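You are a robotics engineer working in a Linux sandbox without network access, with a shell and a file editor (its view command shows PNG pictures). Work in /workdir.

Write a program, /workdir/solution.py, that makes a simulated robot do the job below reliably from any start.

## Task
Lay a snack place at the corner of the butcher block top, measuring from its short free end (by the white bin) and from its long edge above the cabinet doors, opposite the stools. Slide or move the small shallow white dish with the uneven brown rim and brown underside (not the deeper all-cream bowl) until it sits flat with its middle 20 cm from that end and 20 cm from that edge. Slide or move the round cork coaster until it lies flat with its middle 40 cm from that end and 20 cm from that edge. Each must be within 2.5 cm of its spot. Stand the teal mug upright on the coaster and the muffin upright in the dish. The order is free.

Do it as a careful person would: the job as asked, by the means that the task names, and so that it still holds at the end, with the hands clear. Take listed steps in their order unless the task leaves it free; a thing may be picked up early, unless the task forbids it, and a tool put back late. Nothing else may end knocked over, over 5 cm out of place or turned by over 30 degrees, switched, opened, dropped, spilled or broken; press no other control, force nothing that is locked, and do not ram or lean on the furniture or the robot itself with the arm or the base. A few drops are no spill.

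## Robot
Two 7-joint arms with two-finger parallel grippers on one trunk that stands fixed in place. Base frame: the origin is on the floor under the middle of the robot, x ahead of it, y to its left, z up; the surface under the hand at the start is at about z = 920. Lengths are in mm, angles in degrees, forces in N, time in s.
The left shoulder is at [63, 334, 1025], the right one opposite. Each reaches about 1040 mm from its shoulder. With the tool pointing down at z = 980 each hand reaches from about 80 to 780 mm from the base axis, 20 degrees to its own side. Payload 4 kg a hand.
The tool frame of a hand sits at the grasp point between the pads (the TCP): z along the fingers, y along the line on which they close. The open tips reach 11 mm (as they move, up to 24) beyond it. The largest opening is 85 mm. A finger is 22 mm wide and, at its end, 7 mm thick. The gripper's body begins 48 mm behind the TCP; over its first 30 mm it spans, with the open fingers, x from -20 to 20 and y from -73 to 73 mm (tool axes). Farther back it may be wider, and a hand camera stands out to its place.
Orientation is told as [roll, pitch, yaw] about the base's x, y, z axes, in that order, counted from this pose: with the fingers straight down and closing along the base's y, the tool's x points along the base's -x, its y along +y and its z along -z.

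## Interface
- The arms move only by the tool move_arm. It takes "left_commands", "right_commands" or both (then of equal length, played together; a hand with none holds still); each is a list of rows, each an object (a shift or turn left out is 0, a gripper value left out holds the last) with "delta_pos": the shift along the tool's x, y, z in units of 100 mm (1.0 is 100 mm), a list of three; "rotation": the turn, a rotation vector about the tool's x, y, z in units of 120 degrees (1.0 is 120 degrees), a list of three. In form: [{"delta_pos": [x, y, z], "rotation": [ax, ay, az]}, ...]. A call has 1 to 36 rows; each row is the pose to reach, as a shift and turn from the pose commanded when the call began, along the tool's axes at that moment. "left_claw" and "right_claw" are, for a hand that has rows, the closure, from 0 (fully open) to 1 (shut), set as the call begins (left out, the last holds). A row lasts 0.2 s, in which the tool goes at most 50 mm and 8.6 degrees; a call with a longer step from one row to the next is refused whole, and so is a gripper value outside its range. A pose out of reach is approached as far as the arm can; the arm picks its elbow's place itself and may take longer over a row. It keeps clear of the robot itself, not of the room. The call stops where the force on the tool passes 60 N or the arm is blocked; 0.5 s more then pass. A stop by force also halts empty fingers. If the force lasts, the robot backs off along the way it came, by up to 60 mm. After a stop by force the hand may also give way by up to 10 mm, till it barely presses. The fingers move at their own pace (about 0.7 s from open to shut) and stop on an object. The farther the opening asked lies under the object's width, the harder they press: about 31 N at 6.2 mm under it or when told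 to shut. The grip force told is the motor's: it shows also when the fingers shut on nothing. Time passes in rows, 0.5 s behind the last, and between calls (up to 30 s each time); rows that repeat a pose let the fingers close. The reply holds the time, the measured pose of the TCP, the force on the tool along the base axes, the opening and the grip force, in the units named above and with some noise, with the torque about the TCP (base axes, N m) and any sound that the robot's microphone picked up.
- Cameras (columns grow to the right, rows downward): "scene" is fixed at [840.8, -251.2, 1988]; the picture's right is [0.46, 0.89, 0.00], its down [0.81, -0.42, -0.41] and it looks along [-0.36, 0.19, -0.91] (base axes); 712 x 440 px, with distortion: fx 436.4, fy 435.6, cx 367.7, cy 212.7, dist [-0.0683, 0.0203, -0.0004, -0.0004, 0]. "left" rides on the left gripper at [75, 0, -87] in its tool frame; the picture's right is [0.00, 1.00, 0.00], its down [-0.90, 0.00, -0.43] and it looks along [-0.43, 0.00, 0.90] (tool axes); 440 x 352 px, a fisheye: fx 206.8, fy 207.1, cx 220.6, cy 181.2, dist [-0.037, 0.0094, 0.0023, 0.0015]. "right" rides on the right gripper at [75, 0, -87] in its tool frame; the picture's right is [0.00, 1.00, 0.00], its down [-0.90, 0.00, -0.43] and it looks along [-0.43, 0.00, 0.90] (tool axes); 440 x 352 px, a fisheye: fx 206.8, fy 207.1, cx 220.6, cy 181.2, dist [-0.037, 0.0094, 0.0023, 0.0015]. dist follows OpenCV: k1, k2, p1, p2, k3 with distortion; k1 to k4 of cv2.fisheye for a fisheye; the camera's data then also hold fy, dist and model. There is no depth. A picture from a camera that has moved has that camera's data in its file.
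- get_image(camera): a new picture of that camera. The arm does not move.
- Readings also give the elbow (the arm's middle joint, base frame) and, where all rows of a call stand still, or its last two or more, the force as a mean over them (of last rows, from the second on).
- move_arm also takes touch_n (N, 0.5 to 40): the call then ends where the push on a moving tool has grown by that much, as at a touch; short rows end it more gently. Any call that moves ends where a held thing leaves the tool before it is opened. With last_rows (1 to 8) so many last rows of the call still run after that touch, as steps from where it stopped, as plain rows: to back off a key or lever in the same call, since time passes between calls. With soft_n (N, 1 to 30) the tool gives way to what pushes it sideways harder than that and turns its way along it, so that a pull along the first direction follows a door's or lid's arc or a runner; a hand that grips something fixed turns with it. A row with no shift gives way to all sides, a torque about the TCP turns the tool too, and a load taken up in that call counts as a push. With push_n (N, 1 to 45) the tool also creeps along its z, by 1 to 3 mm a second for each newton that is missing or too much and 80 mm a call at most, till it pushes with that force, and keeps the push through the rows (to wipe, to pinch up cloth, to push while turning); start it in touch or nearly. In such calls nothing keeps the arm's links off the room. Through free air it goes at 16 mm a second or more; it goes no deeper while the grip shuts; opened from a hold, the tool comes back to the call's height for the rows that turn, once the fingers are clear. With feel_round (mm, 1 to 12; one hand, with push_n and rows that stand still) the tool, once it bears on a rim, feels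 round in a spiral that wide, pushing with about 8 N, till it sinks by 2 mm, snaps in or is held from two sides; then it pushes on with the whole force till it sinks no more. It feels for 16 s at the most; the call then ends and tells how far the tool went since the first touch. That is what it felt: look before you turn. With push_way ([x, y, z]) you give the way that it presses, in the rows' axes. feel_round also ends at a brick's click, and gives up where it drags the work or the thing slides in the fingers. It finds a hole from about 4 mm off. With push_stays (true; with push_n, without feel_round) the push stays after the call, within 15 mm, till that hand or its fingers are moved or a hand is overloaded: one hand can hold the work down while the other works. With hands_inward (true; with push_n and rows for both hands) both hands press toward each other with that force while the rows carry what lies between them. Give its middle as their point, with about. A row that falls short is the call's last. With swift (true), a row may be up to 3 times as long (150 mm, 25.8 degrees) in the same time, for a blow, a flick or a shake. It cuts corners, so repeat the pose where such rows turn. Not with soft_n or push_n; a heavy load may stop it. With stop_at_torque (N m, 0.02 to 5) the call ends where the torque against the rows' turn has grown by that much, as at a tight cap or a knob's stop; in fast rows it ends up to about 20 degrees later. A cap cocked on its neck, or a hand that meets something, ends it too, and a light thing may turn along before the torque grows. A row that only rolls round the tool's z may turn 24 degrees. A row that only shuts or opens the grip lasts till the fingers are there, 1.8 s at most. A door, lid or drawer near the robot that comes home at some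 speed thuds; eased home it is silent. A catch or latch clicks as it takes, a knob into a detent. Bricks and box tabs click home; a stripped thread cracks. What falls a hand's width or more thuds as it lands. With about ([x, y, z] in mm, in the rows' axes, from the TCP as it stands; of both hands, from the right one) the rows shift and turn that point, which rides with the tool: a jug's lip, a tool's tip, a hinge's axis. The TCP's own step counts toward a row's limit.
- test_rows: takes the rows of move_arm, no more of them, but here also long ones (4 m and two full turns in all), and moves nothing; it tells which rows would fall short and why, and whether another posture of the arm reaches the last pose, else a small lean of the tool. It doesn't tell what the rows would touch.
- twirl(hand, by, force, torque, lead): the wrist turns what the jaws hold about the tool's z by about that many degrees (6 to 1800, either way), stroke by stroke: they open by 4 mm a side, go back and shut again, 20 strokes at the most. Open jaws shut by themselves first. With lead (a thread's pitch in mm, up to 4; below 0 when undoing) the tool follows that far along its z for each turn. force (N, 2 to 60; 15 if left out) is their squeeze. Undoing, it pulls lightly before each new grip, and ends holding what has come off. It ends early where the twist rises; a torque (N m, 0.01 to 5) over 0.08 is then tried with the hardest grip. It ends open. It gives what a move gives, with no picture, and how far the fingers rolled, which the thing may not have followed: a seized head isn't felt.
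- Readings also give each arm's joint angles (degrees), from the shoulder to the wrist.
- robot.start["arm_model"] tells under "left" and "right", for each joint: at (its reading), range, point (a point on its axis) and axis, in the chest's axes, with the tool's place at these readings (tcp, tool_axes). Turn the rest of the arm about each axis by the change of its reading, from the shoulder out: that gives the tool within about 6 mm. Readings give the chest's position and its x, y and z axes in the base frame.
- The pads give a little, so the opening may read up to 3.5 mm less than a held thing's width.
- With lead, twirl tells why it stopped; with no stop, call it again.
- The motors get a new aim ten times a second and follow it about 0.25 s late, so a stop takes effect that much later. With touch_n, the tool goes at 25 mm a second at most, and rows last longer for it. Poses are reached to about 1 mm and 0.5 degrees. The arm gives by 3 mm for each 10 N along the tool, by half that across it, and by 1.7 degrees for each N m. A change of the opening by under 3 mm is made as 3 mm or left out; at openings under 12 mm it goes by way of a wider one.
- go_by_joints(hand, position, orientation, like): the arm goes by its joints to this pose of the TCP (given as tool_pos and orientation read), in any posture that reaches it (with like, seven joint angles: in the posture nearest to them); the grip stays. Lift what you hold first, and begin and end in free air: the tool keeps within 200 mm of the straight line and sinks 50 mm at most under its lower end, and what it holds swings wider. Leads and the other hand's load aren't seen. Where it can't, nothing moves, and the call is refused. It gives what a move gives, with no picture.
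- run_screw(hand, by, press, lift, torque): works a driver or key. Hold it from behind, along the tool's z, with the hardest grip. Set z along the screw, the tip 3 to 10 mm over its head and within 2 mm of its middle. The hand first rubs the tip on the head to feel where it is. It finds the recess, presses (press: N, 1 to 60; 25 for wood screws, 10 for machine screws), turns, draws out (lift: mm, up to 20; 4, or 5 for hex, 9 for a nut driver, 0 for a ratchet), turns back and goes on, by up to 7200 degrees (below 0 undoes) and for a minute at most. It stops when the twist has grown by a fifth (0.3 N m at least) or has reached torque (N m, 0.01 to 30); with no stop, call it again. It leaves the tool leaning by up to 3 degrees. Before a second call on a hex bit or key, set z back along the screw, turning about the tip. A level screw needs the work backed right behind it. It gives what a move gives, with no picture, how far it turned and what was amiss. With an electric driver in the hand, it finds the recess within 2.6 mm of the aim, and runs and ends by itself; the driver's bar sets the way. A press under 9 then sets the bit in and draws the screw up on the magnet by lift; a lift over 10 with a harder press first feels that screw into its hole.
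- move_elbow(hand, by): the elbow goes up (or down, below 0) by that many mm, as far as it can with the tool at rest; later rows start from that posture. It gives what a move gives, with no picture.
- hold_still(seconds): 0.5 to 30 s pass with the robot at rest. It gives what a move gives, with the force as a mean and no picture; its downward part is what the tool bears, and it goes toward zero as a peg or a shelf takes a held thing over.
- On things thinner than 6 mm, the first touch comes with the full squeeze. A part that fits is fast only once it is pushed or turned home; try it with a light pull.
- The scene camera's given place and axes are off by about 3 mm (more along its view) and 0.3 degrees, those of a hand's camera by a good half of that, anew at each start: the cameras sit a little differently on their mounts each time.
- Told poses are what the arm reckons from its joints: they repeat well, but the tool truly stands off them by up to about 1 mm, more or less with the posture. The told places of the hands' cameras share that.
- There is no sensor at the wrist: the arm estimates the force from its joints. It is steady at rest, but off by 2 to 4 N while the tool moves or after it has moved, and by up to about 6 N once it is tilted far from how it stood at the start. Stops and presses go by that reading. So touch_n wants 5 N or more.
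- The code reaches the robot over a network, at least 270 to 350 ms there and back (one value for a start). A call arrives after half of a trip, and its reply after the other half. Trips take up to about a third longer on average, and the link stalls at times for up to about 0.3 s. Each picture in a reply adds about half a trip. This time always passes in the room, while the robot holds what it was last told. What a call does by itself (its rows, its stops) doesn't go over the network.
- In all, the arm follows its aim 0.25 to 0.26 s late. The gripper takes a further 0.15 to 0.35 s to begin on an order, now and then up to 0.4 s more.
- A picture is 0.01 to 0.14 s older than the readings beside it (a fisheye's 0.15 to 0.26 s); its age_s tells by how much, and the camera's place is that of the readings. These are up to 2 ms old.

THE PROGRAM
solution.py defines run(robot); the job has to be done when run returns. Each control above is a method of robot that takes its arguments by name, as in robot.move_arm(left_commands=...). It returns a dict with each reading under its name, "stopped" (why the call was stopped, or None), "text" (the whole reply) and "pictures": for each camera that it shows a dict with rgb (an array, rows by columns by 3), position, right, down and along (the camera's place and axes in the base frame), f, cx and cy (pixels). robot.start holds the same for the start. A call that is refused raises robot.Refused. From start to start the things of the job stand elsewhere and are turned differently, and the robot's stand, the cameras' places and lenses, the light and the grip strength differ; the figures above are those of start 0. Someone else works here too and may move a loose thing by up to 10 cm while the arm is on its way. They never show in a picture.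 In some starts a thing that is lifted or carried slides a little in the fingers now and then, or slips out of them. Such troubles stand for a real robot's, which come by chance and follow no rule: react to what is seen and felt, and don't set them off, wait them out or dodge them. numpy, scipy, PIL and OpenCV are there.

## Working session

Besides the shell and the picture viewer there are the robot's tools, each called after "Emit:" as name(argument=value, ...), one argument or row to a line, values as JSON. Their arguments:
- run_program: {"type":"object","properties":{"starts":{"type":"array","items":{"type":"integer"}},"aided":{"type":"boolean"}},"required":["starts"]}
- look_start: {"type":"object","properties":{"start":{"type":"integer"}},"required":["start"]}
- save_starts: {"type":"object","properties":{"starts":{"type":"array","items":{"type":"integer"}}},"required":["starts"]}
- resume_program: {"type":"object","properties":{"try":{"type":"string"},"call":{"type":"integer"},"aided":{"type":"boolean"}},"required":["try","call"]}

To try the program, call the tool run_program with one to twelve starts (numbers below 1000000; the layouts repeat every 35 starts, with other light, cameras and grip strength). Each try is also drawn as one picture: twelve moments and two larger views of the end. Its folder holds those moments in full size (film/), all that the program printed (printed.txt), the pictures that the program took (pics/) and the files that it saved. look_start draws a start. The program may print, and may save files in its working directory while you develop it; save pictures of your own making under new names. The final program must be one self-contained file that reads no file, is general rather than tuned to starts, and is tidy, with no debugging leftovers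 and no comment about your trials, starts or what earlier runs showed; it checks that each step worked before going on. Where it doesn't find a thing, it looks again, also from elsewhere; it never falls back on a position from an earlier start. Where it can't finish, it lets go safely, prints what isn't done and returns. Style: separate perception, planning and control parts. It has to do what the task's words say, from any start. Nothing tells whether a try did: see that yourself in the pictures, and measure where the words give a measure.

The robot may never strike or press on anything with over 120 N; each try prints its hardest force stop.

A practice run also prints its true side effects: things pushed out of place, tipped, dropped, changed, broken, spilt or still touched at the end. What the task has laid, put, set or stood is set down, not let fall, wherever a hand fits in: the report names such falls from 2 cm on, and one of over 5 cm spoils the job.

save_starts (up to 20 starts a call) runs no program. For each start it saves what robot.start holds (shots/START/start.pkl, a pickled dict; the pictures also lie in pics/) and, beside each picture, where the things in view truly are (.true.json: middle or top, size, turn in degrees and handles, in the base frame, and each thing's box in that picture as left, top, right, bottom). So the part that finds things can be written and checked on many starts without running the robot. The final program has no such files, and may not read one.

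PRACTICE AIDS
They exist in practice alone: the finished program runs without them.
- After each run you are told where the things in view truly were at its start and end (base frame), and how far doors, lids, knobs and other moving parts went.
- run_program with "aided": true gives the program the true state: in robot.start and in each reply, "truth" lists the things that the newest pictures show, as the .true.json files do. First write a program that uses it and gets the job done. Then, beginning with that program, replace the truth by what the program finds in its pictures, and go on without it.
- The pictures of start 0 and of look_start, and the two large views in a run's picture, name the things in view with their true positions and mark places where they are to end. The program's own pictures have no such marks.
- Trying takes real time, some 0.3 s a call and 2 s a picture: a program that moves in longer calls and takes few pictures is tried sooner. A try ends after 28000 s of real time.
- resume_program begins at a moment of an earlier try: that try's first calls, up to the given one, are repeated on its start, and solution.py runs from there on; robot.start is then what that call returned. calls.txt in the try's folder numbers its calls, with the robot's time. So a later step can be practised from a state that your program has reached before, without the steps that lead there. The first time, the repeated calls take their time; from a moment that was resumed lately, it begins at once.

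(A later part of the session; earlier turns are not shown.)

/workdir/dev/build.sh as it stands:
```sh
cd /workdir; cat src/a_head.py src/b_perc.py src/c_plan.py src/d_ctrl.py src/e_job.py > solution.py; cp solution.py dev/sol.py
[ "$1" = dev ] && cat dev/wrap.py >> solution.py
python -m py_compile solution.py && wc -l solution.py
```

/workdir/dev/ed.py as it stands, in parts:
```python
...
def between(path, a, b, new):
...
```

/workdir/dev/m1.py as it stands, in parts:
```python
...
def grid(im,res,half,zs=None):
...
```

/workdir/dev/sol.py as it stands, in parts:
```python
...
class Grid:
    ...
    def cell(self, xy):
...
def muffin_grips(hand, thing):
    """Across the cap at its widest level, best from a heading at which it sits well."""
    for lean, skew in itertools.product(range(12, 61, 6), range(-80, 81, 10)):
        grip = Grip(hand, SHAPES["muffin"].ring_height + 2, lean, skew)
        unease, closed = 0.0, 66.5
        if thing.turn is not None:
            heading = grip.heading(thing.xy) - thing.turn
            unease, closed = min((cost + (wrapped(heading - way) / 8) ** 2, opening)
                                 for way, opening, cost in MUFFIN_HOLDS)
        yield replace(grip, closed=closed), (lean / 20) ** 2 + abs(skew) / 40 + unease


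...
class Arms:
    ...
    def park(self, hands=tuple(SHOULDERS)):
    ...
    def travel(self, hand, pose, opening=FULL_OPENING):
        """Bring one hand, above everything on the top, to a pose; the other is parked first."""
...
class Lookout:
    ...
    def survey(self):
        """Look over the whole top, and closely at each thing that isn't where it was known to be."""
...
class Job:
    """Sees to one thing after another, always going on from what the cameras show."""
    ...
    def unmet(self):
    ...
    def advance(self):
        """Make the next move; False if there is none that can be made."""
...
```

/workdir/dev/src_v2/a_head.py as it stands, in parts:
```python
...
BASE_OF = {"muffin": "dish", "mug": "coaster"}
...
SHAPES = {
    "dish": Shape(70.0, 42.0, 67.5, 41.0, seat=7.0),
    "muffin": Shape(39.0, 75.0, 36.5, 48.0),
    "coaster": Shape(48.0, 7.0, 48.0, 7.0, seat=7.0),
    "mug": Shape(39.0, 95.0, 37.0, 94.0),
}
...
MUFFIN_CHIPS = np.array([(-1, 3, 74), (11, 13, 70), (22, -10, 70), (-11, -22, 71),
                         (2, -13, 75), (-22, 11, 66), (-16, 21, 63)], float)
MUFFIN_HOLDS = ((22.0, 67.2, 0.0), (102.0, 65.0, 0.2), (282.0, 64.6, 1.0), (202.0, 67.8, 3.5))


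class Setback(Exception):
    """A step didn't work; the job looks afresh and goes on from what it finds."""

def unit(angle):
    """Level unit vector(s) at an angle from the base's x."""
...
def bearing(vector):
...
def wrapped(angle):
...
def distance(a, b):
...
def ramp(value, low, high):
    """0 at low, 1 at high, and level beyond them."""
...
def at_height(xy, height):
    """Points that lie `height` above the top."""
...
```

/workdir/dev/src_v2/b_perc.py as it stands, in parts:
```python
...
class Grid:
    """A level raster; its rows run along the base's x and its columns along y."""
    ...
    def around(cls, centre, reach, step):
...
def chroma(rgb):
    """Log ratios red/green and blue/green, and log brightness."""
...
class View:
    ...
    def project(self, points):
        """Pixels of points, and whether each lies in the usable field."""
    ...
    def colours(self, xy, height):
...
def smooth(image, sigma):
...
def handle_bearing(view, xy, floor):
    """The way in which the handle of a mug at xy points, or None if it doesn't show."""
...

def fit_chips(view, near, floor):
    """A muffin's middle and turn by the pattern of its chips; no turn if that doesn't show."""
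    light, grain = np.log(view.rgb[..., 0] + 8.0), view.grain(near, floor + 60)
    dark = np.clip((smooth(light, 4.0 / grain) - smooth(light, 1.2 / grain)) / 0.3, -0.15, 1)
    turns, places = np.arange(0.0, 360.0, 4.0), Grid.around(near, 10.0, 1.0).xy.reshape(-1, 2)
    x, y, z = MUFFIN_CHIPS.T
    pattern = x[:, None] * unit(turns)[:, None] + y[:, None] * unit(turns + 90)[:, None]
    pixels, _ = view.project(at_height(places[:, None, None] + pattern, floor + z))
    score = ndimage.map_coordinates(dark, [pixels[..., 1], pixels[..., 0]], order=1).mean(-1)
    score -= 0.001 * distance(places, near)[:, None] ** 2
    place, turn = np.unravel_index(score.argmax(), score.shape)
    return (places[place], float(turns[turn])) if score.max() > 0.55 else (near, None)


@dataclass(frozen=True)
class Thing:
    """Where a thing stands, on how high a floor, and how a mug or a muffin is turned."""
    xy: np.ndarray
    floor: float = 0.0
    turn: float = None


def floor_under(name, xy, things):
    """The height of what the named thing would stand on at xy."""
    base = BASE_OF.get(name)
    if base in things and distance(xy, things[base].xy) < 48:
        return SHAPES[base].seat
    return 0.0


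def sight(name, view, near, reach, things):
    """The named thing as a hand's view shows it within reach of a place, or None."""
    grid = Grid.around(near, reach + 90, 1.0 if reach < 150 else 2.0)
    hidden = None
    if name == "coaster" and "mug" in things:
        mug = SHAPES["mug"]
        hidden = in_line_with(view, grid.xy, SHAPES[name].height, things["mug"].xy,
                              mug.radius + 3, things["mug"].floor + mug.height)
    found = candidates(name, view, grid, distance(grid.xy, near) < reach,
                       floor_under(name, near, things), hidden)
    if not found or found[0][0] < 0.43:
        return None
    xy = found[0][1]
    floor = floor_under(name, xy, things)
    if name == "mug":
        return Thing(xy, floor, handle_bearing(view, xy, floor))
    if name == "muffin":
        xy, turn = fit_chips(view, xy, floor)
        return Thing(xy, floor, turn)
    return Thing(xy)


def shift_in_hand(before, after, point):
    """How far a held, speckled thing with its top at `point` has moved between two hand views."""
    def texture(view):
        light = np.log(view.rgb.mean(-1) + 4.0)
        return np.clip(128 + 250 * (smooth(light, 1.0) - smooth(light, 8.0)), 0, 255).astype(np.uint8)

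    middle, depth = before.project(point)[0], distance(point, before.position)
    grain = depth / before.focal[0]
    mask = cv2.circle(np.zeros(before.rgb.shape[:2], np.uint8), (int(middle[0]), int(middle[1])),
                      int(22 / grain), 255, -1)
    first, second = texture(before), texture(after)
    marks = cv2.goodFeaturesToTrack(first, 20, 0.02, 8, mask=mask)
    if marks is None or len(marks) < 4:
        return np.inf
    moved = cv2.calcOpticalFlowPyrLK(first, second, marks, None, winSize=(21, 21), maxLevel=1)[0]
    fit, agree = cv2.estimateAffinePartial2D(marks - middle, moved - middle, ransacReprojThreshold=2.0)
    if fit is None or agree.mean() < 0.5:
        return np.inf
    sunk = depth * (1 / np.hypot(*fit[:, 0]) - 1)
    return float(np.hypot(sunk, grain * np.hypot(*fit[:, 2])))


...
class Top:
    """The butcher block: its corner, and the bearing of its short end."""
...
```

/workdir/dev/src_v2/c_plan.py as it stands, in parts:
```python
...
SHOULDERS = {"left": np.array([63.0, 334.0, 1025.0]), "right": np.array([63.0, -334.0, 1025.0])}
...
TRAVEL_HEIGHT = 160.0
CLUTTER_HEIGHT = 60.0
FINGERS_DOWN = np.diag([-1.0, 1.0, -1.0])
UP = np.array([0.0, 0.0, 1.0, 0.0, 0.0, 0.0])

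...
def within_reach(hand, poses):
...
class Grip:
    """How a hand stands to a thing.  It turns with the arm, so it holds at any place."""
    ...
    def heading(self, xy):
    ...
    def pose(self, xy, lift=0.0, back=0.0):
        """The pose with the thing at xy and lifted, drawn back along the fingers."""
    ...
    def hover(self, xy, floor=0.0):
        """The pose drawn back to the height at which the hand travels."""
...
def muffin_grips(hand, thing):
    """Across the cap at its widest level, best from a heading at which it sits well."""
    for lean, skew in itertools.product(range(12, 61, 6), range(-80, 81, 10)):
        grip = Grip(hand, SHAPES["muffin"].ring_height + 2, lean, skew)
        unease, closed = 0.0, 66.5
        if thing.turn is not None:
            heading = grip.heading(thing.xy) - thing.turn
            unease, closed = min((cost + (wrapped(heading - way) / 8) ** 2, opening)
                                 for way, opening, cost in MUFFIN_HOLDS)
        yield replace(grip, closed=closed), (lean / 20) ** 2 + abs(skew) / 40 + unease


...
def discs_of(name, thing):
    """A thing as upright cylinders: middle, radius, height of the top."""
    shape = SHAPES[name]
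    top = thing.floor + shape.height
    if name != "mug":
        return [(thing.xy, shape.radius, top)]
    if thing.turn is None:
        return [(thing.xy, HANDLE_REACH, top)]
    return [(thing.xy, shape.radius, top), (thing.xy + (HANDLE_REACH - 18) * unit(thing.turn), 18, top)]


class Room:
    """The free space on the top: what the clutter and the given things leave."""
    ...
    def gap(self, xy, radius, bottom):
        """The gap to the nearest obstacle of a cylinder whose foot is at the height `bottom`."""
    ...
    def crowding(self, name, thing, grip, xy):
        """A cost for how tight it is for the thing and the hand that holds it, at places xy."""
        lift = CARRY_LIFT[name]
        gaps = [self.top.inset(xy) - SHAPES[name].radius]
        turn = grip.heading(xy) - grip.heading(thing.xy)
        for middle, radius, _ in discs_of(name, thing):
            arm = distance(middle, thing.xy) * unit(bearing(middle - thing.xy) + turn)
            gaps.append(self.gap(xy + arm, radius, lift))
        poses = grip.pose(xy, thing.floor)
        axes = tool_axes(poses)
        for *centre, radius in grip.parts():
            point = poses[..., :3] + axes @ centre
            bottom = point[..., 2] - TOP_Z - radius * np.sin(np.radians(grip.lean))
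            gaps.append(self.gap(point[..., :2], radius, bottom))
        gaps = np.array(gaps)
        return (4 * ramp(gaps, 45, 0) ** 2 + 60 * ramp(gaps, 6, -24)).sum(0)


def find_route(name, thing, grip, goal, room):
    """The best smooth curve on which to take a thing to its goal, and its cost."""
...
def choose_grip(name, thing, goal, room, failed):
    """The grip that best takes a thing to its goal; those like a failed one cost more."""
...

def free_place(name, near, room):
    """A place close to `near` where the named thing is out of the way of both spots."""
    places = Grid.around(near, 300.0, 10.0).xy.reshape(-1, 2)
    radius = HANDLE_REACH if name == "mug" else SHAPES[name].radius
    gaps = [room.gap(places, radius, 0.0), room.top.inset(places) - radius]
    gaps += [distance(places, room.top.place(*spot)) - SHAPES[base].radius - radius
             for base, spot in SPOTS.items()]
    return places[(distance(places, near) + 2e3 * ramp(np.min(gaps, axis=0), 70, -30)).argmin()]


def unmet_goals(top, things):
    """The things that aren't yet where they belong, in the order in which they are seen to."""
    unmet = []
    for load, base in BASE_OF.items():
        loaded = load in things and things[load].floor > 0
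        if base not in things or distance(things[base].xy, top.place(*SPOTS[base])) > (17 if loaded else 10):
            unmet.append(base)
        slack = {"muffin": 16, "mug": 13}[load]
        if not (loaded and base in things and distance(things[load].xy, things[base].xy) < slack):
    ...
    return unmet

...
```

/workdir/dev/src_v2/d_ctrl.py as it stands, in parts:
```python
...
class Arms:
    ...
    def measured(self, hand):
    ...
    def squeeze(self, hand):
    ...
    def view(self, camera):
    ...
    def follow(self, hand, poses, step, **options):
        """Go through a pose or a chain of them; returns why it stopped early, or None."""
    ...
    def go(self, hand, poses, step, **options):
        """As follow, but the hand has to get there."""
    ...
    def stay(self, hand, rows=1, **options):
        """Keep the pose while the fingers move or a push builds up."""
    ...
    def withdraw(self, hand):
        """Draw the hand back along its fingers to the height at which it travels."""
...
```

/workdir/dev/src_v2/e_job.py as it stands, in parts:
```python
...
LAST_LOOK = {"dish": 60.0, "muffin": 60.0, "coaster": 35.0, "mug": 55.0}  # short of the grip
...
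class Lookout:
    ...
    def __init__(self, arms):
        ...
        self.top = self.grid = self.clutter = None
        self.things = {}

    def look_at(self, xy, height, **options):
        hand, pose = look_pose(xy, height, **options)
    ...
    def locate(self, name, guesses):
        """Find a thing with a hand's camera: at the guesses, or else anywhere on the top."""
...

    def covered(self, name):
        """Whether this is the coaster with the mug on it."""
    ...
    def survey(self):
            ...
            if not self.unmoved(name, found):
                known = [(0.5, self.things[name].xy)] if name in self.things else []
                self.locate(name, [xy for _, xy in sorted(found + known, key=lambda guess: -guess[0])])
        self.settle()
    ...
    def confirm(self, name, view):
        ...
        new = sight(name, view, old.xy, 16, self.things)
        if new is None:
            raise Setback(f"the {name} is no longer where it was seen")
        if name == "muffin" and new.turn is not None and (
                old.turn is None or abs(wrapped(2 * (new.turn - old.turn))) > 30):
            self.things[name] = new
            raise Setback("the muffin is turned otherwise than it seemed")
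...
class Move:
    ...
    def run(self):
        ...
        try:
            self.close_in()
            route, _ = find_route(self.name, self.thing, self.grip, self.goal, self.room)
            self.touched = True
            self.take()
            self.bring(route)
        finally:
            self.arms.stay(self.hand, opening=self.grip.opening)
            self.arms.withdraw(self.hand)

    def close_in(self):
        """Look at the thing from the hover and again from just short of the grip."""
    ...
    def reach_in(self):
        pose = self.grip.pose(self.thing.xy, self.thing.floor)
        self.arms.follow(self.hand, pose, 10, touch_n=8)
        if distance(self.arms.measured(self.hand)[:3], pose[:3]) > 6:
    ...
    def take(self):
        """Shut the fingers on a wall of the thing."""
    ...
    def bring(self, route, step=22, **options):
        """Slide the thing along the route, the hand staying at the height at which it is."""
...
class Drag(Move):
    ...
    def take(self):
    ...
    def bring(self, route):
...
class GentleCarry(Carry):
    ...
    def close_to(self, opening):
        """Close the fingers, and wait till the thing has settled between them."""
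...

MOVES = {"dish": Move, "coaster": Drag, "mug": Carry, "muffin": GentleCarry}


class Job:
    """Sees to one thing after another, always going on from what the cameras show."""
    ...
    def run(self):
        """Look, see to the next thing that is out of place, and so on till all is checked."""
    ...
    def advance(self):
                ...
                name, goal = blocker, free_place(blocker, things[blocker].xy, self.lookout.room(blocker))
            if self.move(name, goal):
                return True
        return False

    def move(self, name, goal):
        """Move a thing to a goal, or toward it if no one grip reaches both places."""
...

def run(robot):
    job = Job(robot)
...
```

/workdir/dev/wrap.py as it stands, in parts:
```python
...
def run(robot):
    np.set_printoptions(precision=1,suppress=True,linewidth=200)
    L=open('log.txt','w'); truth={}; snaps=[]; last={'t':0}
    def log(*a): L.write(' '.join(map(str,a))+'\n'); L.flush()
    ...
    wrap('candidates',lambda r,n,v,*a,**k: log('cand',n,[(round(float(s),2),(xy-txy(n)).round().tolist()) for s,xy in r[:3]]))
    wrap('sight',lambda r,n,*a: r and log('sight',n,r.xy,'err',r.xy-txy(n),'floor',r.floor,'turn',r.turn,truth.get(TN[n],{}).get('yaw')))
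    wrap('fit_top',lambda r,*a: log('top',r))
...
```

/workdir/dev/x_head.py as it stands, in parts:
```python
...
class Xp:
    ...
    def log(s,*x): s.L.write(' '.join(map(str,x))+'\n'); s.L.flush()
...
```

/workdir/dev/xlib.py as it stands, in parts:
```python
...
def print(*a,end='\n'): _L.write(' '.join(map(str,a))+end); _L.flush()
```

```bash
cd /workdir && python - <<'EOF'
import sys; sys.path.insert(0,'dev'); from ed import *
sub(H,'''MUFFIN_HOLDS = ((22.0, 67.2, 0.0), (102.0, 65.0, 0.2), (282.0, 64.6, 1.0), (202.0, 67.8, 3.5))
''','''MUFFIN_HOLDS = ((22.0, 67.2, 0.0), (102.0, 65.0, 0.2), (282.0, 64.6, 1.0), (202.0, 67.8, 3.5))

# A muffin on its side: the slope of its axis, and the height of the middle of its cap.
LYING_SLOPE, LYING_HEIGHT = 15.0, 35.0
''')
between(P,'def fit_chips','def floor_under','''@dataclass(frozen=True)
class Thing:
    """Where a thing stands, on how high a floor, and how a mug or a muffin is turned.

    A lying muffin is placed by the middle of its cap and turned the way that its cap points.
    """
    xy: np.ndarray
    floor: float = 0.0
    turn: float = None
    lying: bool = False


def sampled(image, view, points):
    pixels, _ = view.project(points)
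    return ndimage.map_coordinates(image, [pixels[..., 1], pixels[..., 0]], order=1)


def upright_muffin(view, near, floor):
    """A muffin that stands near a place, by the pattern of its chips, or None."""
    light, grain = np.log(view.rgb[..., 0] + 8.0), view.grain(near, floor + 60)
    dark = np.clip((smooth(light, 4.0 / grain) - smooth(light, 1.2 / grain)) / 0.3, -0.15, 1)
    turns, places = np.arange(0.0, 360.0, 4.0), Grid.around(near, 10.0, 1.0).xy.reshape(-1, 2)
    x, y, z = MUFFIN_CHIPS.T
    pattern = x[:, None] * unit(turns)[:, None] + y[:, None] * unit(turns + 90)[:, None]
    score = sampled(dark, view, at_height(places[:, None, None] + pattern, floor + z)).mean(-1)
    score -= 0.001 * distance(places, near)[:, None] ** 2
    place, turn = np.unravel_index(score.argmax(), score.shape)
    return Thing(places[place], floor, float(turns[turn])) if score.max() > 0.55 else None


def cup_outline(margin):
    """The four sides of a muffin's paper cup, widened by a margin.

    The points are measured from the middle of the cap: along the axis, across it, toward the eye.
    """
    arc, along = unit(np.linspace(35.0, 145.0, 7)), np.linspace(-44.0, -18.0, 7)
    ends = [np.column_stack([np.full(7, level), radius * arc])
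            for level, radius in ((-12.0 + margin, 30.0), (-48.0 - margin, 22.5))]
    flanks = [np.column_stack([along, side * (32.5 + along / 4.8 + margin), np.zeros(7)]) for side in (1, -1)]
    return np.array(ends + flanks)


def lying_muffin(view, near, floor):
    """A muffin that lies on its side near a place, by the outline of its white cup, or None."""
    turns, places = np.arange(0.0, 360.0, 6.0), Grid.around(near, 30.0, 2.0).xy.reshape(-1, 2)
    level, rise = unit(LYING_SLOPE)
    axis = np.column_stack([level * unit(turns), np.full(len(turns), rise)])
    across = np.cross(view.position - at_height(near, floor + LYING_HEIGHT), axis)
    across /= distance(across, 0)[:, None]
    frames = np.stack([axis, across, np.cross(axis, across)], 1)[:, None]
    middles = at_height(places, floor + LYING_HEIGHT)[:, None, None, None]
    blue = smooth(chroma(view.rgb)[..., 1], 0.8)
    inside, outside = (sampled(blue, view, middles + cup_outline(margin) @ frames) for margin in (-3, 3))
    score = ramp(inside - outside, 0.0, 0.3).mean(-1).prod(-1) ** 0.25
    weight = ramp(score, score.max() - 0.06, score.max())
    xy, turn = weight.sum(1) @ places / weight.sum(), float(bearing(weight.sum(0) @ unit(turns)))
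    cup = view.colours(Grid.around(xy - 33 * unit(turn), 8.0, 4.0).xy, floor + 50)
    return Thing(xy, floor, turn, lying=True) if score.max() > 0.66 and cup.light.mean() > 0.5 else None


''')
between(P,'''    if not found or found[0][0] < 0.43:''','def shift_in_hand','''    if name == "muffin":
        fits = (fit(view, xy, floor_under(name, xy, things))
                for fit, least in ((upright_muffin, 0.43), (lying_muffin, 0.2))
                for score, xy in found[:3] if score > least)
        return next(filter(None, fits), None)
    if not found or found[0][0] < 0.43:
        return None
    xy = found[0][1]
    floor = floor_under(name, xy, things)
    return Thing(xy, floor, handle_bearing(view, xy, floor) if name == "mug" else None)


''')
# planning
between(C,'''        unease, closed = 0.0, 66.5''','''        yield replace(grip''','''        heading = grip.heading(thing.xy) - thing.turn
        unease, closed = min((cost + (wrapped(heading - way) / 8) ** 2, opening)
                             for way, opening, cost in MUFFIN_HOLDS)
''')
sub(C,'''    if name != "mug":
        return [(thing.xy, shape.radius, top)]''','''    if thing.lying:
        return [(thing.xy, shape.radius, top), (thing.xy - 28 * unit(thing.turn), 30, top)]
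    if name != "mug":
        return [(thing.xy, shape.radius, top)]''')
sub(C,'radius * np.sin(np.radians(grip.lean))','radius * np.sin(np.radians(abs(grip.lean)))')
sub(C,'def free_place(','''def choose_righting(thing, room):
    """How to stand a lying muffin up: the grip on it, that grip once turned, and the place.

    The fingers close across its axis and swing toward its cap, which brings the cap up.
    """
    ranked = []
    for hand, way, before, nearer in itertools.product(SHOULDERS, (1, -1), range(5, 61, 5), (0, 60, 120, 180)):
        azimuth = bearing(thing.xy - SHOULDERS[hand][:2])
        skew = wrapped(bearing(way * unit(thing.turn)) - azimuth)
        grip = Grip(hand, LYING_HEIGHT, -way * before, skew)
        turned = Grip(hand, SHAPES["muffin"].ring_height + 2, way * (RIGHTING_TURN - before), skew)
        place = thing.xy - nearer * unit(azimuth)
        poses = np.array([grip.hover(thing.xy), grip.pose(thing.xy), turned.pose(place), turned.hover(place)])
        if abs(skew) < 110 and within_reach(hand, poses).all():
            passed = np.linspace(thing.xy, place, 6)
            cost = sum(room.crowding("muffin", thing, each, passed).max() + (each.lean / 25) ** 2
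                       for each in (grip, turned))
            cost += 10 * ramp(room.gap(passed, 50.0, 0.0).min(), 15, 0)
            ranked.append((cost + nearer / 30 + abs(skew) / 60, grip, turned, place))
    return min(ranked, key=lambda entry: entry[0])[1:] if ranked else None


def free_place(''')
sub(C,'''CLUTTER_HEIGHT = 60.0
''','''CLUTTER_HEIGHT = 60.0
RIGHTING_TURN = 65.0
''')
sub(C,'''        loaded = load in things and things[load].floor > 0
''','''        loaded = load in things and things[load].floor > 0 and not things[load].lying
''')
# job
sub(E,'''        if new is None:
            raise Setback(f"the {name} is no longer where it was seen")
        if name == "muffin" and new.turn is not None and (
                old.turn is None or abs(wrapped(2 * (new.turn - old.turn))) > 30):
''','''        if new is None or new.lying:
            raise Setback(f"the {name} is no longer where it was seen")
        if name == "muffin" and abs(wrapped(new.turn - old.turn)) > 15:
''')
between(E,'MOVES = {','class Job','''class Righting(GentleCarry):
    """Stands a lying muffin up by a turn of the wrist."""

    def __init__(self, arms, lookout, grip, turned, place):
        super().__init__(arms, lookout, "muffin", place, grip, None)
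        self.turned = turned

    def handle(self):
        xy, floor = self.thing.xy, self.thing.floor
        self.arms.go(self.hand, self.grip.pose(xy, floor, LAST_LOOK[self.name]), 20)
        self.reach_in()
        self.close_by_feel()
        self.arms.go(self.hand, self.grip.pose(xy, floor + self.turned.height - self.grip.height + 12), 8)
        self.arms.go(self.hand, self.turned.pose(self.goal, floor + 12), 14)
        self.arms.follow(self.hand, self.turned.pose(self.goal, floor + 1), 4)

    def close_by_feel(self):
        """Its width across isn't known, so the fingers close in small steps till they hold."""
        for opening in np.arange(75.0, 59.0, -3.1):
            self.close_to(opening)
            if self.arms.squeeze(self.hand) > 1.6:
                return
        raise Setback("the fingers didn't get the lying muffin")


MOVES = {"dish": Move, "coaster": Drag, "mug": Carry, "muffin": GentleCarry}


''')
sub(E,'''            self.close_in()
            route, _ = find_route(self.name, self.thing, self.grip, self.goal, self.room)
            self.touched = True
            self.take()
            self.bring(route)
        finally:
            self.arms.stay(self.hand, opening=self.grip.opening)
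            self.arms.withdraw(self.hand)
''','''            self.handle()
        finally:
            self.arms.stay(self.hand, opening=self.grip.opening)
            self.arms.withdraw(self.hand)

    def handle(self):
        self.close_in()
        route, _ = find_route(self.name, self.thing, self.grip, self.goal, self.room)
        self.take()
        self.bring(route)
''')
sub(E,'''        pose = self.grip.pose(self.thing.xy, self.thing.floor)
        self.arms.follow(self.hand, pose, 10, touch_n=8)''','''        pose = self.grip.pose(self.thing.xy, self.thing.floor)
        self.arms.follow(self.hand, pose, 10, touch_n=8)''')
between(E,'''    def move(self, name, goal):''','def run(robot)','''    def plan_move(self, name, goal):
        """A move of a thing to a goal, or toward it if no one grip reaches both places."""
        thing = self.lookout.things[name]
        on_base = thing.floor > 0 or floor_under(name, goal, self.lookout.things) > 0
        room = self.lookout.room(name, BASE_OF[name] if on_base else None)
        grip = choose_grip(name, thing, goal, room, self.failed_ways[name])
        if grip is None:
            room = self.lookout.room(name)
            goal = free_place(name, (thing.xy + goal) / 2, room)
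            grip = choose_grip(name, thing, goal, room, self.failed_ways[name])
        return grip and MOVES[name](self.arms, self.lookout, name, goal, grip, room)

    def plan_righting(self):
        thing = self.lookout.things["muffin"]
        plan = choose_righting(thing, self.lookout.room("muffin", "dish" if thing.floor > 0 else None))
        return plan and Righting(self.arms, self.lookout, *plan)

    def carry_out(self, move):
        """Make a move, then look where it has left the thing."""
        try:
            move.run()
        except Setback:
            if move.touched:
                self.failed_ways[move.name].append(move.grip.heading(move.thing.xy))
                self.lookout.lose(move.name, move.let_go_at)
            raise
        self.lookout.locate(move.name, [move.goal])


''')
sub(E,'''            if self.move(name, goal):
                return True
''','''            move = self.plan_righting() if things[name].lying else self.plan_move(name, goal)
            if move:
                self.carry_out(move)
                return True
''')
EOF
grep -n "touched" src/e_job.py
```

```text
133:        self.touched = False
395:            if move.touched:
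```

```bash
cd /workdir && python - <<'EOF'
import sys; sys.path.insert(0,'dev'); from ed import *
sub(E,'''        self.touched = False

    def run(self):''','''        self.touched = False
        self.let_go_at = None

    def run(self):''')
sub(E,'''        finally:
            self.arms.stay(self.hand, opening=self.grip.opening)
''','''        finally:
            self.let_go_at = self.arms.measured(self.hand)[:2]
            self.arms.stay(self.hand, opening=self.grip.opening)
''')
sub(E,'''self.goal, self.room)
        self.take()''','''self.goal, self.room)
        self.touched = True
        self.take()''')
sub(E,'''LAST_LOOK[self.name]), 20)
        self.reach_in()''','''LAST_LOOK[self.name]), 20)
        self.touched = True
        self.reach_in()''')
sub(E,'''        self.things = {}

''','''        self.things, self.hints = {}, {}

''')
sub(E,'''                known = [(0.5, self.things[name].xy)] if name in self.things else []
''','''                last = self.things[name].xy if name in self.things else self.hints.get(name)
                known = [] if last is None else [(0.5, last)]
''')
sub(E,'''    def covered(self, name):''','''    def lose(self, name, near):
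        """Forget where a thing is, except that it should be near a place."""
        del self.things[name]
        self.hints[name] = near

    def covered(self, name):''')
EOF
bash dev/build.sh && grep -h "^sight muffin" runs/02[0-7]_*/log.txt | grep -v None | awk '{d=($(NF-1)-$NF+720+180)%360-180; printf "%d\n", d}' | sort -n | uniq -c | awk '{printf "%s:%s ",$2,$1}'
cat > dev/x2.py <<'EOF'
def topple(x,job,turn_to,place,floor=0):
    """practice only: lay the muffin on its side with its cap pointing turn_to"""
    a=x.a; L=job.lookout; th=L.things['muffin']
    plan=choose_righting(Thing(place,floor,turn_to,True),L.room('muffin','dish'))
    if not plan or distance(plan[2],place)>1: x.log('cannot topple there'); return False
    grip,turned,_=plan; h=grip.hand
    opts=[(c+abs(wrapped(g.skew-turned.skew))/30,g) for g,c in muffin_grips(h,th) if g.lean==12+6*max(0,round((abs(turned.lean)-12)/6)) or g.lean<=36]
    opts=[(c,g) for c,g in opts if within_reach(h,np.array([g.hover(th.xy),g.pose(th.xy),g.pose(th.xy,50)])).all()]
    if not opts: x.log('no grip'); return False
    return True
EOF
```

```text
1328 solution.py
-2:1 -1:46 0:67 1:60 2:81 3:17 
```

```bash
cd /workdir && cat > dev/x2.py <<'EOF'

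def knock(job,rng):
    """practice only: push the muffin over in a free direction"""
    a=job.arms; L=job.lookout; th=L.things['muffin']; room=L.room('muffin','dish' if th.floor else None)
    hand=min(SHOULDERS,key=lambda h:distance(th.xy,SHOULDERS[h][:2]))
    best=None
    for d in rng.uniform(0,360,12):
        u=unit(d); gap=min(room.gap(th.xy+np.outer([40,80],u),50,0).min(),room.gap(th.xy-70*u,50,55))
        sc=min(gap,40)+rng.uniform(0,30)-0.15*max(0,distance(th.xy+60*u,SHOULDERS[hand][:2])-RMAX)
        if best is None or sc>best[0]: best=(sc,d)
    d=best[1]; u=unit(d)
    for lean in range(0,50,6):
        g=Grip(hand,78+th.floor,lean); ends=np.array([th.xy-68*u,th.xy+22*u])
        if within_reach(hand,np.array([g.hover(ends),g.pose(ends)])).all(): break
    a.travel(hand,g.hover(ends[0]),0); a.go(hand,g.pose(ends[0]),25); a.follow(hand,g.pose(ends[1]),14)
    a.follow(hand,g.pose(ends[1]-15*u,20),14); a.withdraw(hand)
    print('KNOCKED toward',round(d)); L.locate('muffin',[th.xy+60*u])

def run(robot):
    job=Job(robot); L=job.lookout; L.survey()
    rng=np.random.default_rng(int(abs(robot.start['left_tool_pos'][0]*1000))+SEED)
    for k in range(N):
        try:
            if 'muffin' not in L.things: L.survey()
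            if 'muffin' not in L.things: print('LOST'); break
            if not L.things['muffin'].lying: knock(job,rng)
            th=L.things.get('muffin'); print('STATE',th)
            if th is None or not th.lying: continue
            mv=job.plan_righting()
            if not mv: print('NO PLAN'); break
            print('RIGHT',mv.hand,mv.grip.lean,mv.turned.lean,round(mv.grip.skew),round(distance(th.xy,SHOULDERS[mv.hand][:2])),round(distance(mv.goal,th.xy)))
            job.carry_out(mv); print('AFTER',L.things.get('muffin'))
        except Setback as e: print('SETBACK',e)
    job.arms.park()
SEED=0; N=5; RMAX=640
EOF
sed -i "s/truth={}; snaps=\[\]; last={'t':0}/truth={}; snaps=[]; last={'t':0,'name':'muffin'}/" dev/wrap.py
sed -i "s/'turn',r.turn,truth/'lying' if r.lying else '','turn',r.turn,truth/" dev/wrap.py
cat dev/sol.py dev/x2.py dev/wrap.py > solution.py
```

```text
(no output)
```

Emit:
run_program(
  starts=[104,125,101,13],
  aided=true,
)

```text
start 104: the program ran to its end; ended at 154 s after 75 calls; force stops 0; side effects: none; picture: runs/030_start104/film.png
truly, at the start (base frame, mm): game dish middle [494.0, -64.0, 941.0], turned -60.0 degrees; butcher block top top [780.0, -320.0, 920.0], turned 90.0 degrees; coaster middle [660.0, -300.0, 923.0], turned 90.0 degrees; mug middle [417.0, -333.0, 968.0], turned -160.0 degrees; muffin middle [687.0, -73.0, 957.0], turned -41.0 degrees; sponge middle [610.0, -390.0, 934.0]
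truly, at the end (base frame, mm): game dish middle [530.0, 2.0, 941.0], turned -60.0 degrees; butcher block top top [780.0, -320.0, 920.0], turned 90.0 degrees; coaster middle [660.0, -300.0, 923.0], turned 90.0 degrees; mug middle [417.0, -333.0, 968.0], turned -160.0 degrees; muffin middle [651.0, -36.0, 957.0], turned -12.0 degrees
KNOCKED toward 217
STATE Thing(xy=array([ 637.8, -105.5]), floor=0.0, turn=316.0, lying=False)
KNOCKED toward 7
STATE Thing(xy=array([ 705.3, -108.2]), floor=0.0, turn=316.0, lying=False)
KNOCKED toward 67
STATE Thing(xy=array([713.9, -47. ]), floor=0.0, turn=348.0, lying=False)
KNOCKED toward 234
STATE Thing(xy=array([677.4, -91.5]), floor=0.0, turn=348.0, lying=False)
KNOCKED toward 113
STATE Thing(xy=array([649.6, -32.4]), floor=0.0, turn=348.0, lying=False)

start 125: the program ran to its end; ended at 149 s after 74 calls; force stops 0; side effects: none; picture: runs/030_start125/film.png
truly, at the start (base frame, mm): game dish middle [484.0, 65.0, 941.0], turned 128.0 degrees; butcher block top top [680.0, -220.0, 920.0], turned 90.0 degrees; coaster middle [560.0, -200.0, 923.0], turned 90.0 degrees; mug middle [327.0, -383.0, 968.0], turned -159.0 degrees; muffin middle [705.0, -186.0, 957.0], turned 63.0 degrees; sponge middle [510.0, -290.0, 934.0]; spoon middle [621.0, -390.0, 923.0], turned 98.0 degrees
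truly, at the end (base frame, mm): game dish middle [484.0, 65.0, 941.0], turned 128.0 degrees; butcher block top top [680.0, -220.0, 920.0], turned 90.0 degrees; coaster middle [560.0, -200.0, 923.0], turned 90.0 degrees; mug middle [327.0, -383.0, 968.0], turned -159.0 degrees; muffin middle [683.0, -118.0, 957.0], turned 76.0 degrees; jerky pouch middle [315.0, -1055.0, 1020.0], turned -180.0 degrees; wooden catch-all bowl middle [315.0, -1100.0, 970.0], turned 90.0 degrees
KNOCKED toward 124
STATE Thing(xy=array([ 665.2, -134.9]), floor=0.0, turn=60.0, lying=False)
KNOCKED toward 91
STATE Thing(xy=array([655.4, -70.9]), floor=0.0, turn=72.0, lying=False)
KNOCKED toward 284
STATE Thing(xy=array([ 672.1, -130.1]), floor=0.0, turn=72.0, lying=False)
KNOCKED toward 114
STATE Thing(xy=array([646.8, -71.2]), floor=0.0, turn=80.0, lying=False)
KNOCKED toward 313
STATE Thing(xy=array([ 684.1, -116.8]), floor=0.0, turn=76.0, lying=False)

start 101: the program ran to its end; ended at 158 s after 77 calls; force stops 0; side effects: none; picture: runs/030_start101/film.png
truly, at the start (base frame, mm): game dish middle [497.0, -60.0, 941.0], turned 163.0 degrees; butcher block top top [780.0, -220.0, 920.0], turned 90.0 degrees; coaster middle [660.0, -200.0, 923.0], turned 90.0 degrees; mug middle [381.0, -301.0, 968.0], turned -36.0 degrees; muffin middle [679.0, -49.0, 957.0], turned -167.0 degrees; sponge middle [610.0, -290.0, 934.0]
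truly, at the end (base frame, mm): game dish middle [497.0, -60.0, 941.0], turned 163.0 degrees; butcher block top top [780.0, -220.0, 920.0], turned 90.0 degrees; coaster middle [660.0, -200.0, 923.0], turned 90.0 degrees; mug middle [381.0, -301.0, 968.0], turned -36.0 degrees; muffin middle [718.0, 81.0, 957.0], turned -159.0 degrees
KNOCKED toward 127
STATE Thing(xy=array([645.7,   5.4]), floor=0.0, turn=184.0, lying=False)
KNOCKED toward 124
STATE Thing(xy=array([609.2,  53.2]), floor=0.0, turn=192.0, lying=False)
KNOCKED toward 116
STATE Thing(xy=array([584.1, 110.2]), floor=0.0, turn=188.0, lying=False)
KNOCKED toward 339
STATE Thing(xy=array([647.9,  86.4]), floor=0.0, turn=192.0, lying=False)
KNOCKED toward 352
STATE Thing(xy=array([719.4,  80.1]), floor=0.0, turn=200.0, lying=False)

start 13: the program ran to its end; ended at 148 s after 74 calls; force stops 0; side effects: none; picture: runs/030_start13/film.png
truly, at the start (base frame, mm): game dish middle [783.0, 3.0, 941.0], turned -176.0 degrees; butcher block top top [780.0, -220.0, 920.0], turned 90.0 degrees; coaster middle [660.0, -200.0, 923.0], turned 90.0 degrees; mug middle [371.0, -277.0, 968.0], turned 145.0 degrees; muffin middle [651.0, -45.0, 957.0], turned 171.0 degrees; sponge middle [610.0, -290.0, 934.0]
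truly, at the end (base frame, mm): game dish middle [783.0, 3.0, 941.0], turned -176.0 degrees; butcher block top top [780.0, -220.0, 920.0], turned 90.0 degrees; coaster middle [660.0, -200.0, 923.0], turned 90.0 degrees; mug middle [371.0, -277.0, 968.0], turned 145.0 degrees; muffin middle [533.0, -119.0, 957.0], turned -158.0 degrees
KNOCKED toward 219
STATE Thing(xy=array([599. , -83.4]), floor=0.0, turn=172.0, lying=False)
KNOCKED toward 161
STATE Thing(xy=array([537.2, -62. ]), floor=0.0, turn=172.0, lying=False)
KNOCKED toward 238
STATE Thing(xy=array([ 502.8, -121.1]), floor=0.0, turn=172.0, lying=False)
KNOCKED toward 268
STATE Thing(xy=array([ 513. , -180.1]), floor=0.0, turn=188.0, lying=False)
KNOCKED toward 64
STATE Thing(xy=array([ 532.4, -118.2]), floor=0.0, turn=204.0, lying=False)
```

```bash
cd /workdir && python - <<'EOF'
import sys; sys.path.insert(0,'dev'); from ed import *
between('dev/x2.py','def knock','def run','''def knock(job,rng):
    """practice only: lay the muffin on its side in some direction"""
    a=job.arms; L=job.lookout; th=L.things['muffin']; room=L.room('muffin','dish' if th.floor else None)
    for _ in range(20):
        d=th.turn+rng.choice([22,102,282,202])+rng.uniform(-SPREAD,SPREAD)
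        plan=choose_righting(Thing(th.xy,th.floor,d,True),room)
        if plan and distance(plan[2],th.xy)<1: break
    else: raise Setback('cannot lay it down')
    low,up,_=plan; mv=Righting(a,L,up,low,th.xy); h=up.hand
    a.travel(h,up.hover(th.xy,th.floor)); a.go(h,up.pose(th.xy,th.floor,60),20); mv.reach_in(); mv.close_by_feel()
    a.follow(h,up.pose(th.xy,th.floor+12),8); a.follow(h,low.pose(th.xy,th.floor+27),14); a.follow(h,low.pose(th.xy,th.floor+4),8)
    a.stay(h,opening=85); a.withdraw(h)
    print('LAID toward',round(wrapped(d))); L.locate('muffin',[th.xy])

''')
sub('dev/x2.py','SEED=0; N=5; RMAX=640','SEED=0; N=4; SPREAD=25')
EOF
cat dev/sol.py dev/x2.py dev/wrap.py > solution.py
```

```text
(no output)
```

Emit:
run_program(
  starts=[104,125,101,13],
  aided=true,
)

```text
start 104: the program ran to its end; ended at 71 s after 30 calls; force stops 0; side effects: none; picture: runs/031_start104/film.png
truly, at the start (base frame, mm): game dish middle [494.0, -64.0, 941.0], turned -60.0 degrees; butcher block top top [780.0, -320.0, 920.0], turned 90.0 degrees; coaster middle [660.0, -300.0, 923.0], turned 90.0 degrees; mug middle [417.0, -333.0, 968.0], turned -160.0 degrees; muffin middle [687.0, -73.0, 957.0], turned -41.0 degrees; sponge middle [610.0, -390.0, 934.0]
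truly, at the end (base frame, mm): game dish middle [494.0, -64.0, 941.0], turned -60.0 degrees; butcher block top top [780.0, -320.0, 920.0], turned 90.0 degrees; coaster middle [660.0, -300.0, 923.0], turned 90.0 degrees; mug middle [417.0, -333.0, 968.0], turned -160.0 degrees; muffin middle [687.0, -73.0, 957.0], turned -41.0 degrees
SETBACK cannot lay it down
SETBACK cannot lay it down
SETBACK cannot lay it down
SETBACK cannot lay it down

start 125: the program ran to its end; ended at 70 s after 29 calls; force stops 0; side effects: none; picture: runs/031_start125/film.png
truly, at the start (base frame, mm): game dish middle [484.0, 65.0, 941.0], turned 128.0 degrees; butcher block top top [680.0, -220.0, 920.0], turned 90.0 degrees; coaster middle [560.0, -200.0, 923.0], turned 90.0 degrees; mug middle [327.0, -383.0, 968.0], turned -159.0 degrees; muffin middle [705.0, -186.0, 957.0], turned 63.0 degrees; sponge middle [510.0, -290.0, 934.0]; spoon middle [621.0, -390.0, 923.0], turned 98.0 degrees
truly, at the end (base frame, mm): game dish middle [484.0, 65.0, 941.0], turned 128.0 degrees; butcher block top top [680.0, -220.0, 920.0], turned 90.0 degrees; coaster middle [560.0, -200.0, 923.0], turned 90.0 degrees; mug middle [327.0, -383.0, 968.0], turned -159.0 degrees; muffin middle [705.0, -186.0, 957.0], turned 63.0 degrees; jerky pouch middle [315.0, -1055.0, 1020.0], turned -180.0 degrees; wooden catch-all bowl middle [315.0, -1100.0, 970.0], turned 90.0 degrees
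SETBACK cannot lay it down
SETBACK cannot lay it down
SETBACK cannot lay it down
SETBACK cannot lay it down

start 101: the program ran to its end; ended at 68 s after 28 calls; force stops 0; side effects: none; picture: runs/031_start101/film.png
truly, at the start (base frame, mm): game dish middle [497.0, -60.0, 941.0], turned 163.0 degrees; butcher block top top [780.0, -220.0, 920.0], turned 90.0 degrees; coaster middle [660.0, -200.0, 923.0], turned 90.0 degrees; mug middle [381.0, -301.0, 968.0], turned -36.0 degrees; muffin middle [679.0, -49.0, 957.0], turned -167.0 degrees; sponge middle [610.0, -290.0, 934.0]
truly, at the end (base frame, mm): game dish middle [497.0, -60.0, 941.0], turned 163.0 degrees; butcher block top top [780.0, -220.0, 920.0], turned 90.0 degrees; coaster middle [660.0, -200.0, 923.0], turned 90.0 degrees; mug middle [381.0, -301.0, 968.0], turned -36.0 degrees; muffin middle [679.0, -49.0, 957.0], turned -167.0 degrees
SETBACK cannot lay it down
SETBACK cannot lay it down
SETBACK cannot lay it down
SETBACK cannot lay it down

start 13: the program ran to its end; ended at 70 s after 29 calls; force stops 0; side effects: none; picture: runs/031_start13/film.png
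truly, at the start (base frame, mm): game dish middle [783.0, 3.0, 941.0], turned -176.0 degrees; butcher block top top [780.0, -220.0, 920.0], turned 90.0 degrees; coaster middle [660.0, -200.0, 923.0], turned 90.0 degrees; mug middle [371.0, -277.0, 968.0], turned 145.0 degrees; muffin middle [651.0, -45.0, 957.0], turned 171.0 degrees; sponge middle [610.0, -290.0, 934.0]
truly, at the end (base frame, mm): game dish middle [783.0, 3.0, 941.0], turned -176.0 degrees; butcher block top top [780.0, -220.0, 920.0], turned 90.0 degrees; coaster middle [660.0, -200.0, 923.0], turned 90.0 degrees; mug middle [371.0, -277.0, 968.0], turned 145.0 degrees; muffin middle [651.0, -45.0, 957.0], turned 171.0 degrees
SETBACK cannot lay it down
SETBACK cannot lay it down
SETBACK cannot lay it down
SETBACK cannot lay it down
```

```bash
cd /workdir && cat > dev/l3.py <<'EOF'
import sys; sys.path.insert(0,'dev'); from sol import *
top=Top(np.array([200.,700]),0.); grid=Grid([100,-900],[1100,800],8.); room=Room(top,grid,np.zeros(grid.shape,bool),{})
for xy in ([480,250],[560,150],[600,0],[650,100],[673,-139],[700,0],[760,-250],[800,0]):
    xy=np.array(xy,float); row=[]
    for t in range(0,360,30):
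        p=choose_righting(Thing(xy,0,t,True),room)
        row.append('    -     ' if not p else f"{p[0].hand[0]}{p[0].lean:+3.0f}>{p[1].lean:+3.0f}/{distance(p[2],xy)/60:.0f}")
    print(xy,round(min(distance(xy,s[:2]) for s in SHOULDERS.values())),*row)
EOF
python dev/l3.py
```

```text
[480. 250.] 425 l-25>+40/0 l-30>+35/0 l-30>+35/0 l+30>-35/0 l+30>-35/0 l+35>-30/0 l+40>-25/0 l+30>-35/0 l+30>-35/0 l-30>+35/0 l-30>+35/0 l-25>+40/0
[560. 150.] 530 l-10>+55/0 l-15>+50/0 l-30>+35/0 l+40>-25/0 l+50>-15/0 l+55>-10/0 l+55>-10/0 l+50>-15/0 l+30>-35/0 l-25>+40/0 l-10>+55/0 l-10>+55/0
[600.   0.] 632     -          -          -      l+55>-10/1 l+60> -5/1 r+55>-10/1 l+60> -5/1 l+55>-10/1 r+60> -5/1 r+55>-10/1     -          -     
[650. 100.] 632     -          -          -      l+55>-10/1 l+60> -5/1 l+60> -5/1 l+60> -5/1 l+60> -5/1 r+60> -5/3 r+55>-10/3     -          -     
[ 673. -139.] 640     -          -          -          -      r+30>-35/2 r+60> -5/1 r+55>-10/2 r+55>-10/2 r+60> -5/1 r+55>-10/1     -          -     
[700.   0.] 719     -          -          -      l+45>-20/3 l+55>-10/3 l+55>-10/3 l+55>-10/3 r+55>-10/3 r+55>-10/3 r+45>-20/3     -          -     
[ 760. -250.] 702     -          -          -          -      r+55>-10/2 r+60> -5/2 r+55>-10/3 r+55>-10/3 r+60> -5/2     -          -          -     
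[800.   0.] 809     -          -          -          -          -          -          -          -          -          -          -          -     
```

```bash
cd /workdir && python - <<'EOF'
import sys; sys.path.insert(0,'dev'); from ed import *
between(C,'def choose_righting','def free_place(','''def righting_grips(hand, thing):
    """Grips across a lying muffin's axis, each with the grip into which the wrist turns it.

    Swinging the fingers toward the cap brings the cap up.  Where there is no reach for that,
    the muffin is first just brought nearer.
    """
    for way, lean in itertools.product((1, -1), range(-60, 46, 5)):
        skew = wrapped(bearing(way * unit(thing.turn)) - bearing(thing.xy - SHOULDERS[hand][:2]))
        if abs(skew) < 110:
            grip = Grip(hand, LYING_HEIGHT, way * lean, skew)
            yield grip, grip, 25.0
            if lean < 0:
                yield grip, Grip(hand, MUFFIN_GRIP_HEIGHT, way * (lean + RIGHTING_TURN), skew), 0.0


def choose_righting(thing, room):
    """The best grip on a lying muffin, that grip once turned, and where to set the muffin down."""
    ranked = []
    for hand, nearer, swerve in itertools.product(SHOULDERS, (0, 60, 120, 180), (0, -35, 35)):
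        place = thing.xy + nearer * unit(bearing(SHOULDERS[hand][:2] - thing.xy) + swerve)
        passed = np.linspace(thing.xy, place, 7)
        if nearer and (thing.floor > 0 or room.gap(passed[2:], 55.0, 0.0).min() < 0):
            continue
        for grip, turned, cost in righting_grips(hand, thing):
            poses = np.array([grip.hover(thing.xy), turned.hover(place)])
            if (turned != grip or nearer > 100) and within_reach(hand, poses).all():
                cost += sum(room.crowding("muffin", thing, each, passed).max() + (each.lean / 25) ** 2
                            for each in (grip, turned))
                ranked.append((cost + nearer / 30 + abs(grip.skew) / 60, grip, turned, place))
    return min(ranked, key=lambda entry: entry[0])[1:] if ranked else None


''')
sub(C,'''RIGHTING_TURN = 65.0
''','''MUFFIN_GRIP_HEIGHT = 50.0
RIGHTING_TURN = 65.0
''')
sub(C,'grip = Grip(hand, SHAPES["muffin"].ring_height + 2, lean, skew)','grip = Grip(hand, MUFFIN_GRIP_HEIGHT, lean, skew)')
between('dev/x2.py','def knock','def run','''def knock(job,rng):
    """practice only: lay the muffin on its side in some direction"""
    a=job.arms; L=job.lookout; th=L.things['muffin']; room=L.room('muffin','dish' if INDISH else None)
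    for _ in range(200):
        d=rng.uniform(0,360); far=L.things['dish'].xy+rng.uniform(-12,12,2) if INDISH else rng.uniform([480,-250],[720,300])
        if room.gap(far,60,0)<25 or room.to_clutter[room.grid.cell(far)]<70: continue
        plan=choose_righting(Thing(far,7.0*INDISH,d,True),room)
        if plan and plan[0]!=plan[1]: break
    else: raise Setback('cannot lay it down')
    low,up,near=plan
    if not (INDISH and th.floor): job.carry_out(job.plan_move('muffin',near))
    th=L.things['muffin']
    mv=Righting(a,L,up,low,th.xy); h=up.hand
    a.travel(h,up.hover(th.xy,th.floor)); a.go(h,up.pose(th.xy,th.floor,60),20); mv.reach_in(); mv.close_by_feel()
    a.follow(h,up.pose(th.xy,th.floor+12),8); a.follow(h,low.pose(far,th.floor+27),14); a.follow(h,low.pose(far,th.floor+4),8)
    a.stay(h,opening=85); a.withdraw(h)
    print('LAID toward',round(wrapped(d))); L.locate('muffin',[far])

''')
sub('dev/x2.py','SEED=0; N=4; SPREAD=25','SEED=0; N=4; INDISH=0')
sub('dev/x2.py',"job=Job(robot); L=job.lookout; L.survey()","""job=Job(robot); L=job.lookout
    for _ in range(3):
        try:
            L.survey()
            if 'dish' in job.unmet(): job.advance()
            else: break
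        except Setback as e: print('SETBACK',e)""")
EOF
bash dev/build.sh; time python dev/l3.py; cat dev/sol.py dev/x2.py dev/wrap.py > solution.py
```

```text
1339 solution.py
[480. 250.] 425 l-25>+40/0 l-30>+35/0 l-35>+30/0 l+35>-30/0 l+35>-30/0 l+35>-30/0 l+40>-25/0 l+35>-30/0 l+35>-30/0 l-35>+30/0 l-35>+30/0 l-25>+40/0
[560. 150.] 530 l-10>+55/0 l-15>+50/0 l-35>+30/0 l+40>-25/0 l+50>-15/0 l+55>-10/0 l+55>-10/0 l+50>-15/0 l+35>-30/0 l-25>+40/0 l-10>+55/0 l-10>+55/0
[600.   0.] 632 l +5> +5/2 r +5> +5/2 r +5> +5/2 l+55>-10/1 l+60> -5/1 r+55>-10/1 l+60> -5/1 l+55>-10/1 r+60> -5/1 r+55>-10/1 l +5> +5/2 l +5> +5/2
[650. 100.] 632 l +5> +5/2 r+15>+15/2 r+20>+20/2 l+55>-10/1 l+60> -5/1 l+60> -5/1 l+60> -5/1 l+60> -5/1 r+60> -5/3 r+55>-10/3 l +5> +5/2 l +5> +5/2
[ 673. -139.] 640 r +5> +5/2 r +5> +5/2 r +5> +5/2 r+15>+15/2 r+35>-30/2 r+60> -5/1 r+55>-10/2 r+55>-10/2 r+60> -5/1 r+55>-10/1 l+25>+25/2 r+10>+10/2
[700.   0.] 719 l+20>+20/2 r+15>+15/2 r+20>+20/2 l+45>-20/3 l+55>-10/3 l+55>-10/3 l+55>-10/3 r+55>-10/3 r+55>-10/3 r+45>-20/3 l+20>+20/2 l+15>+15/2
[ 760. -250.] 702 r+15>+15/2 r+15>+15/2 r+20>+20/2     -      r+55>-10/2 r+60> -5/2 r+55>-10/3 r+55>-10/3 r+60> -5/2     -      l+40>+40/2 r+15>+15/2
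[800.   0.] 809 l+30>+30/2 r+25>+25/2 r+35>+35/2     -      l+35>+35/2 l+25>+25/2 l+30>+30/2 r+25>+25/2 r+35>+35/2     -      l+35>+35/2 l+25>+25/2
real	0m21.248s
user	0m21.375s
sys	0m0.068s
```

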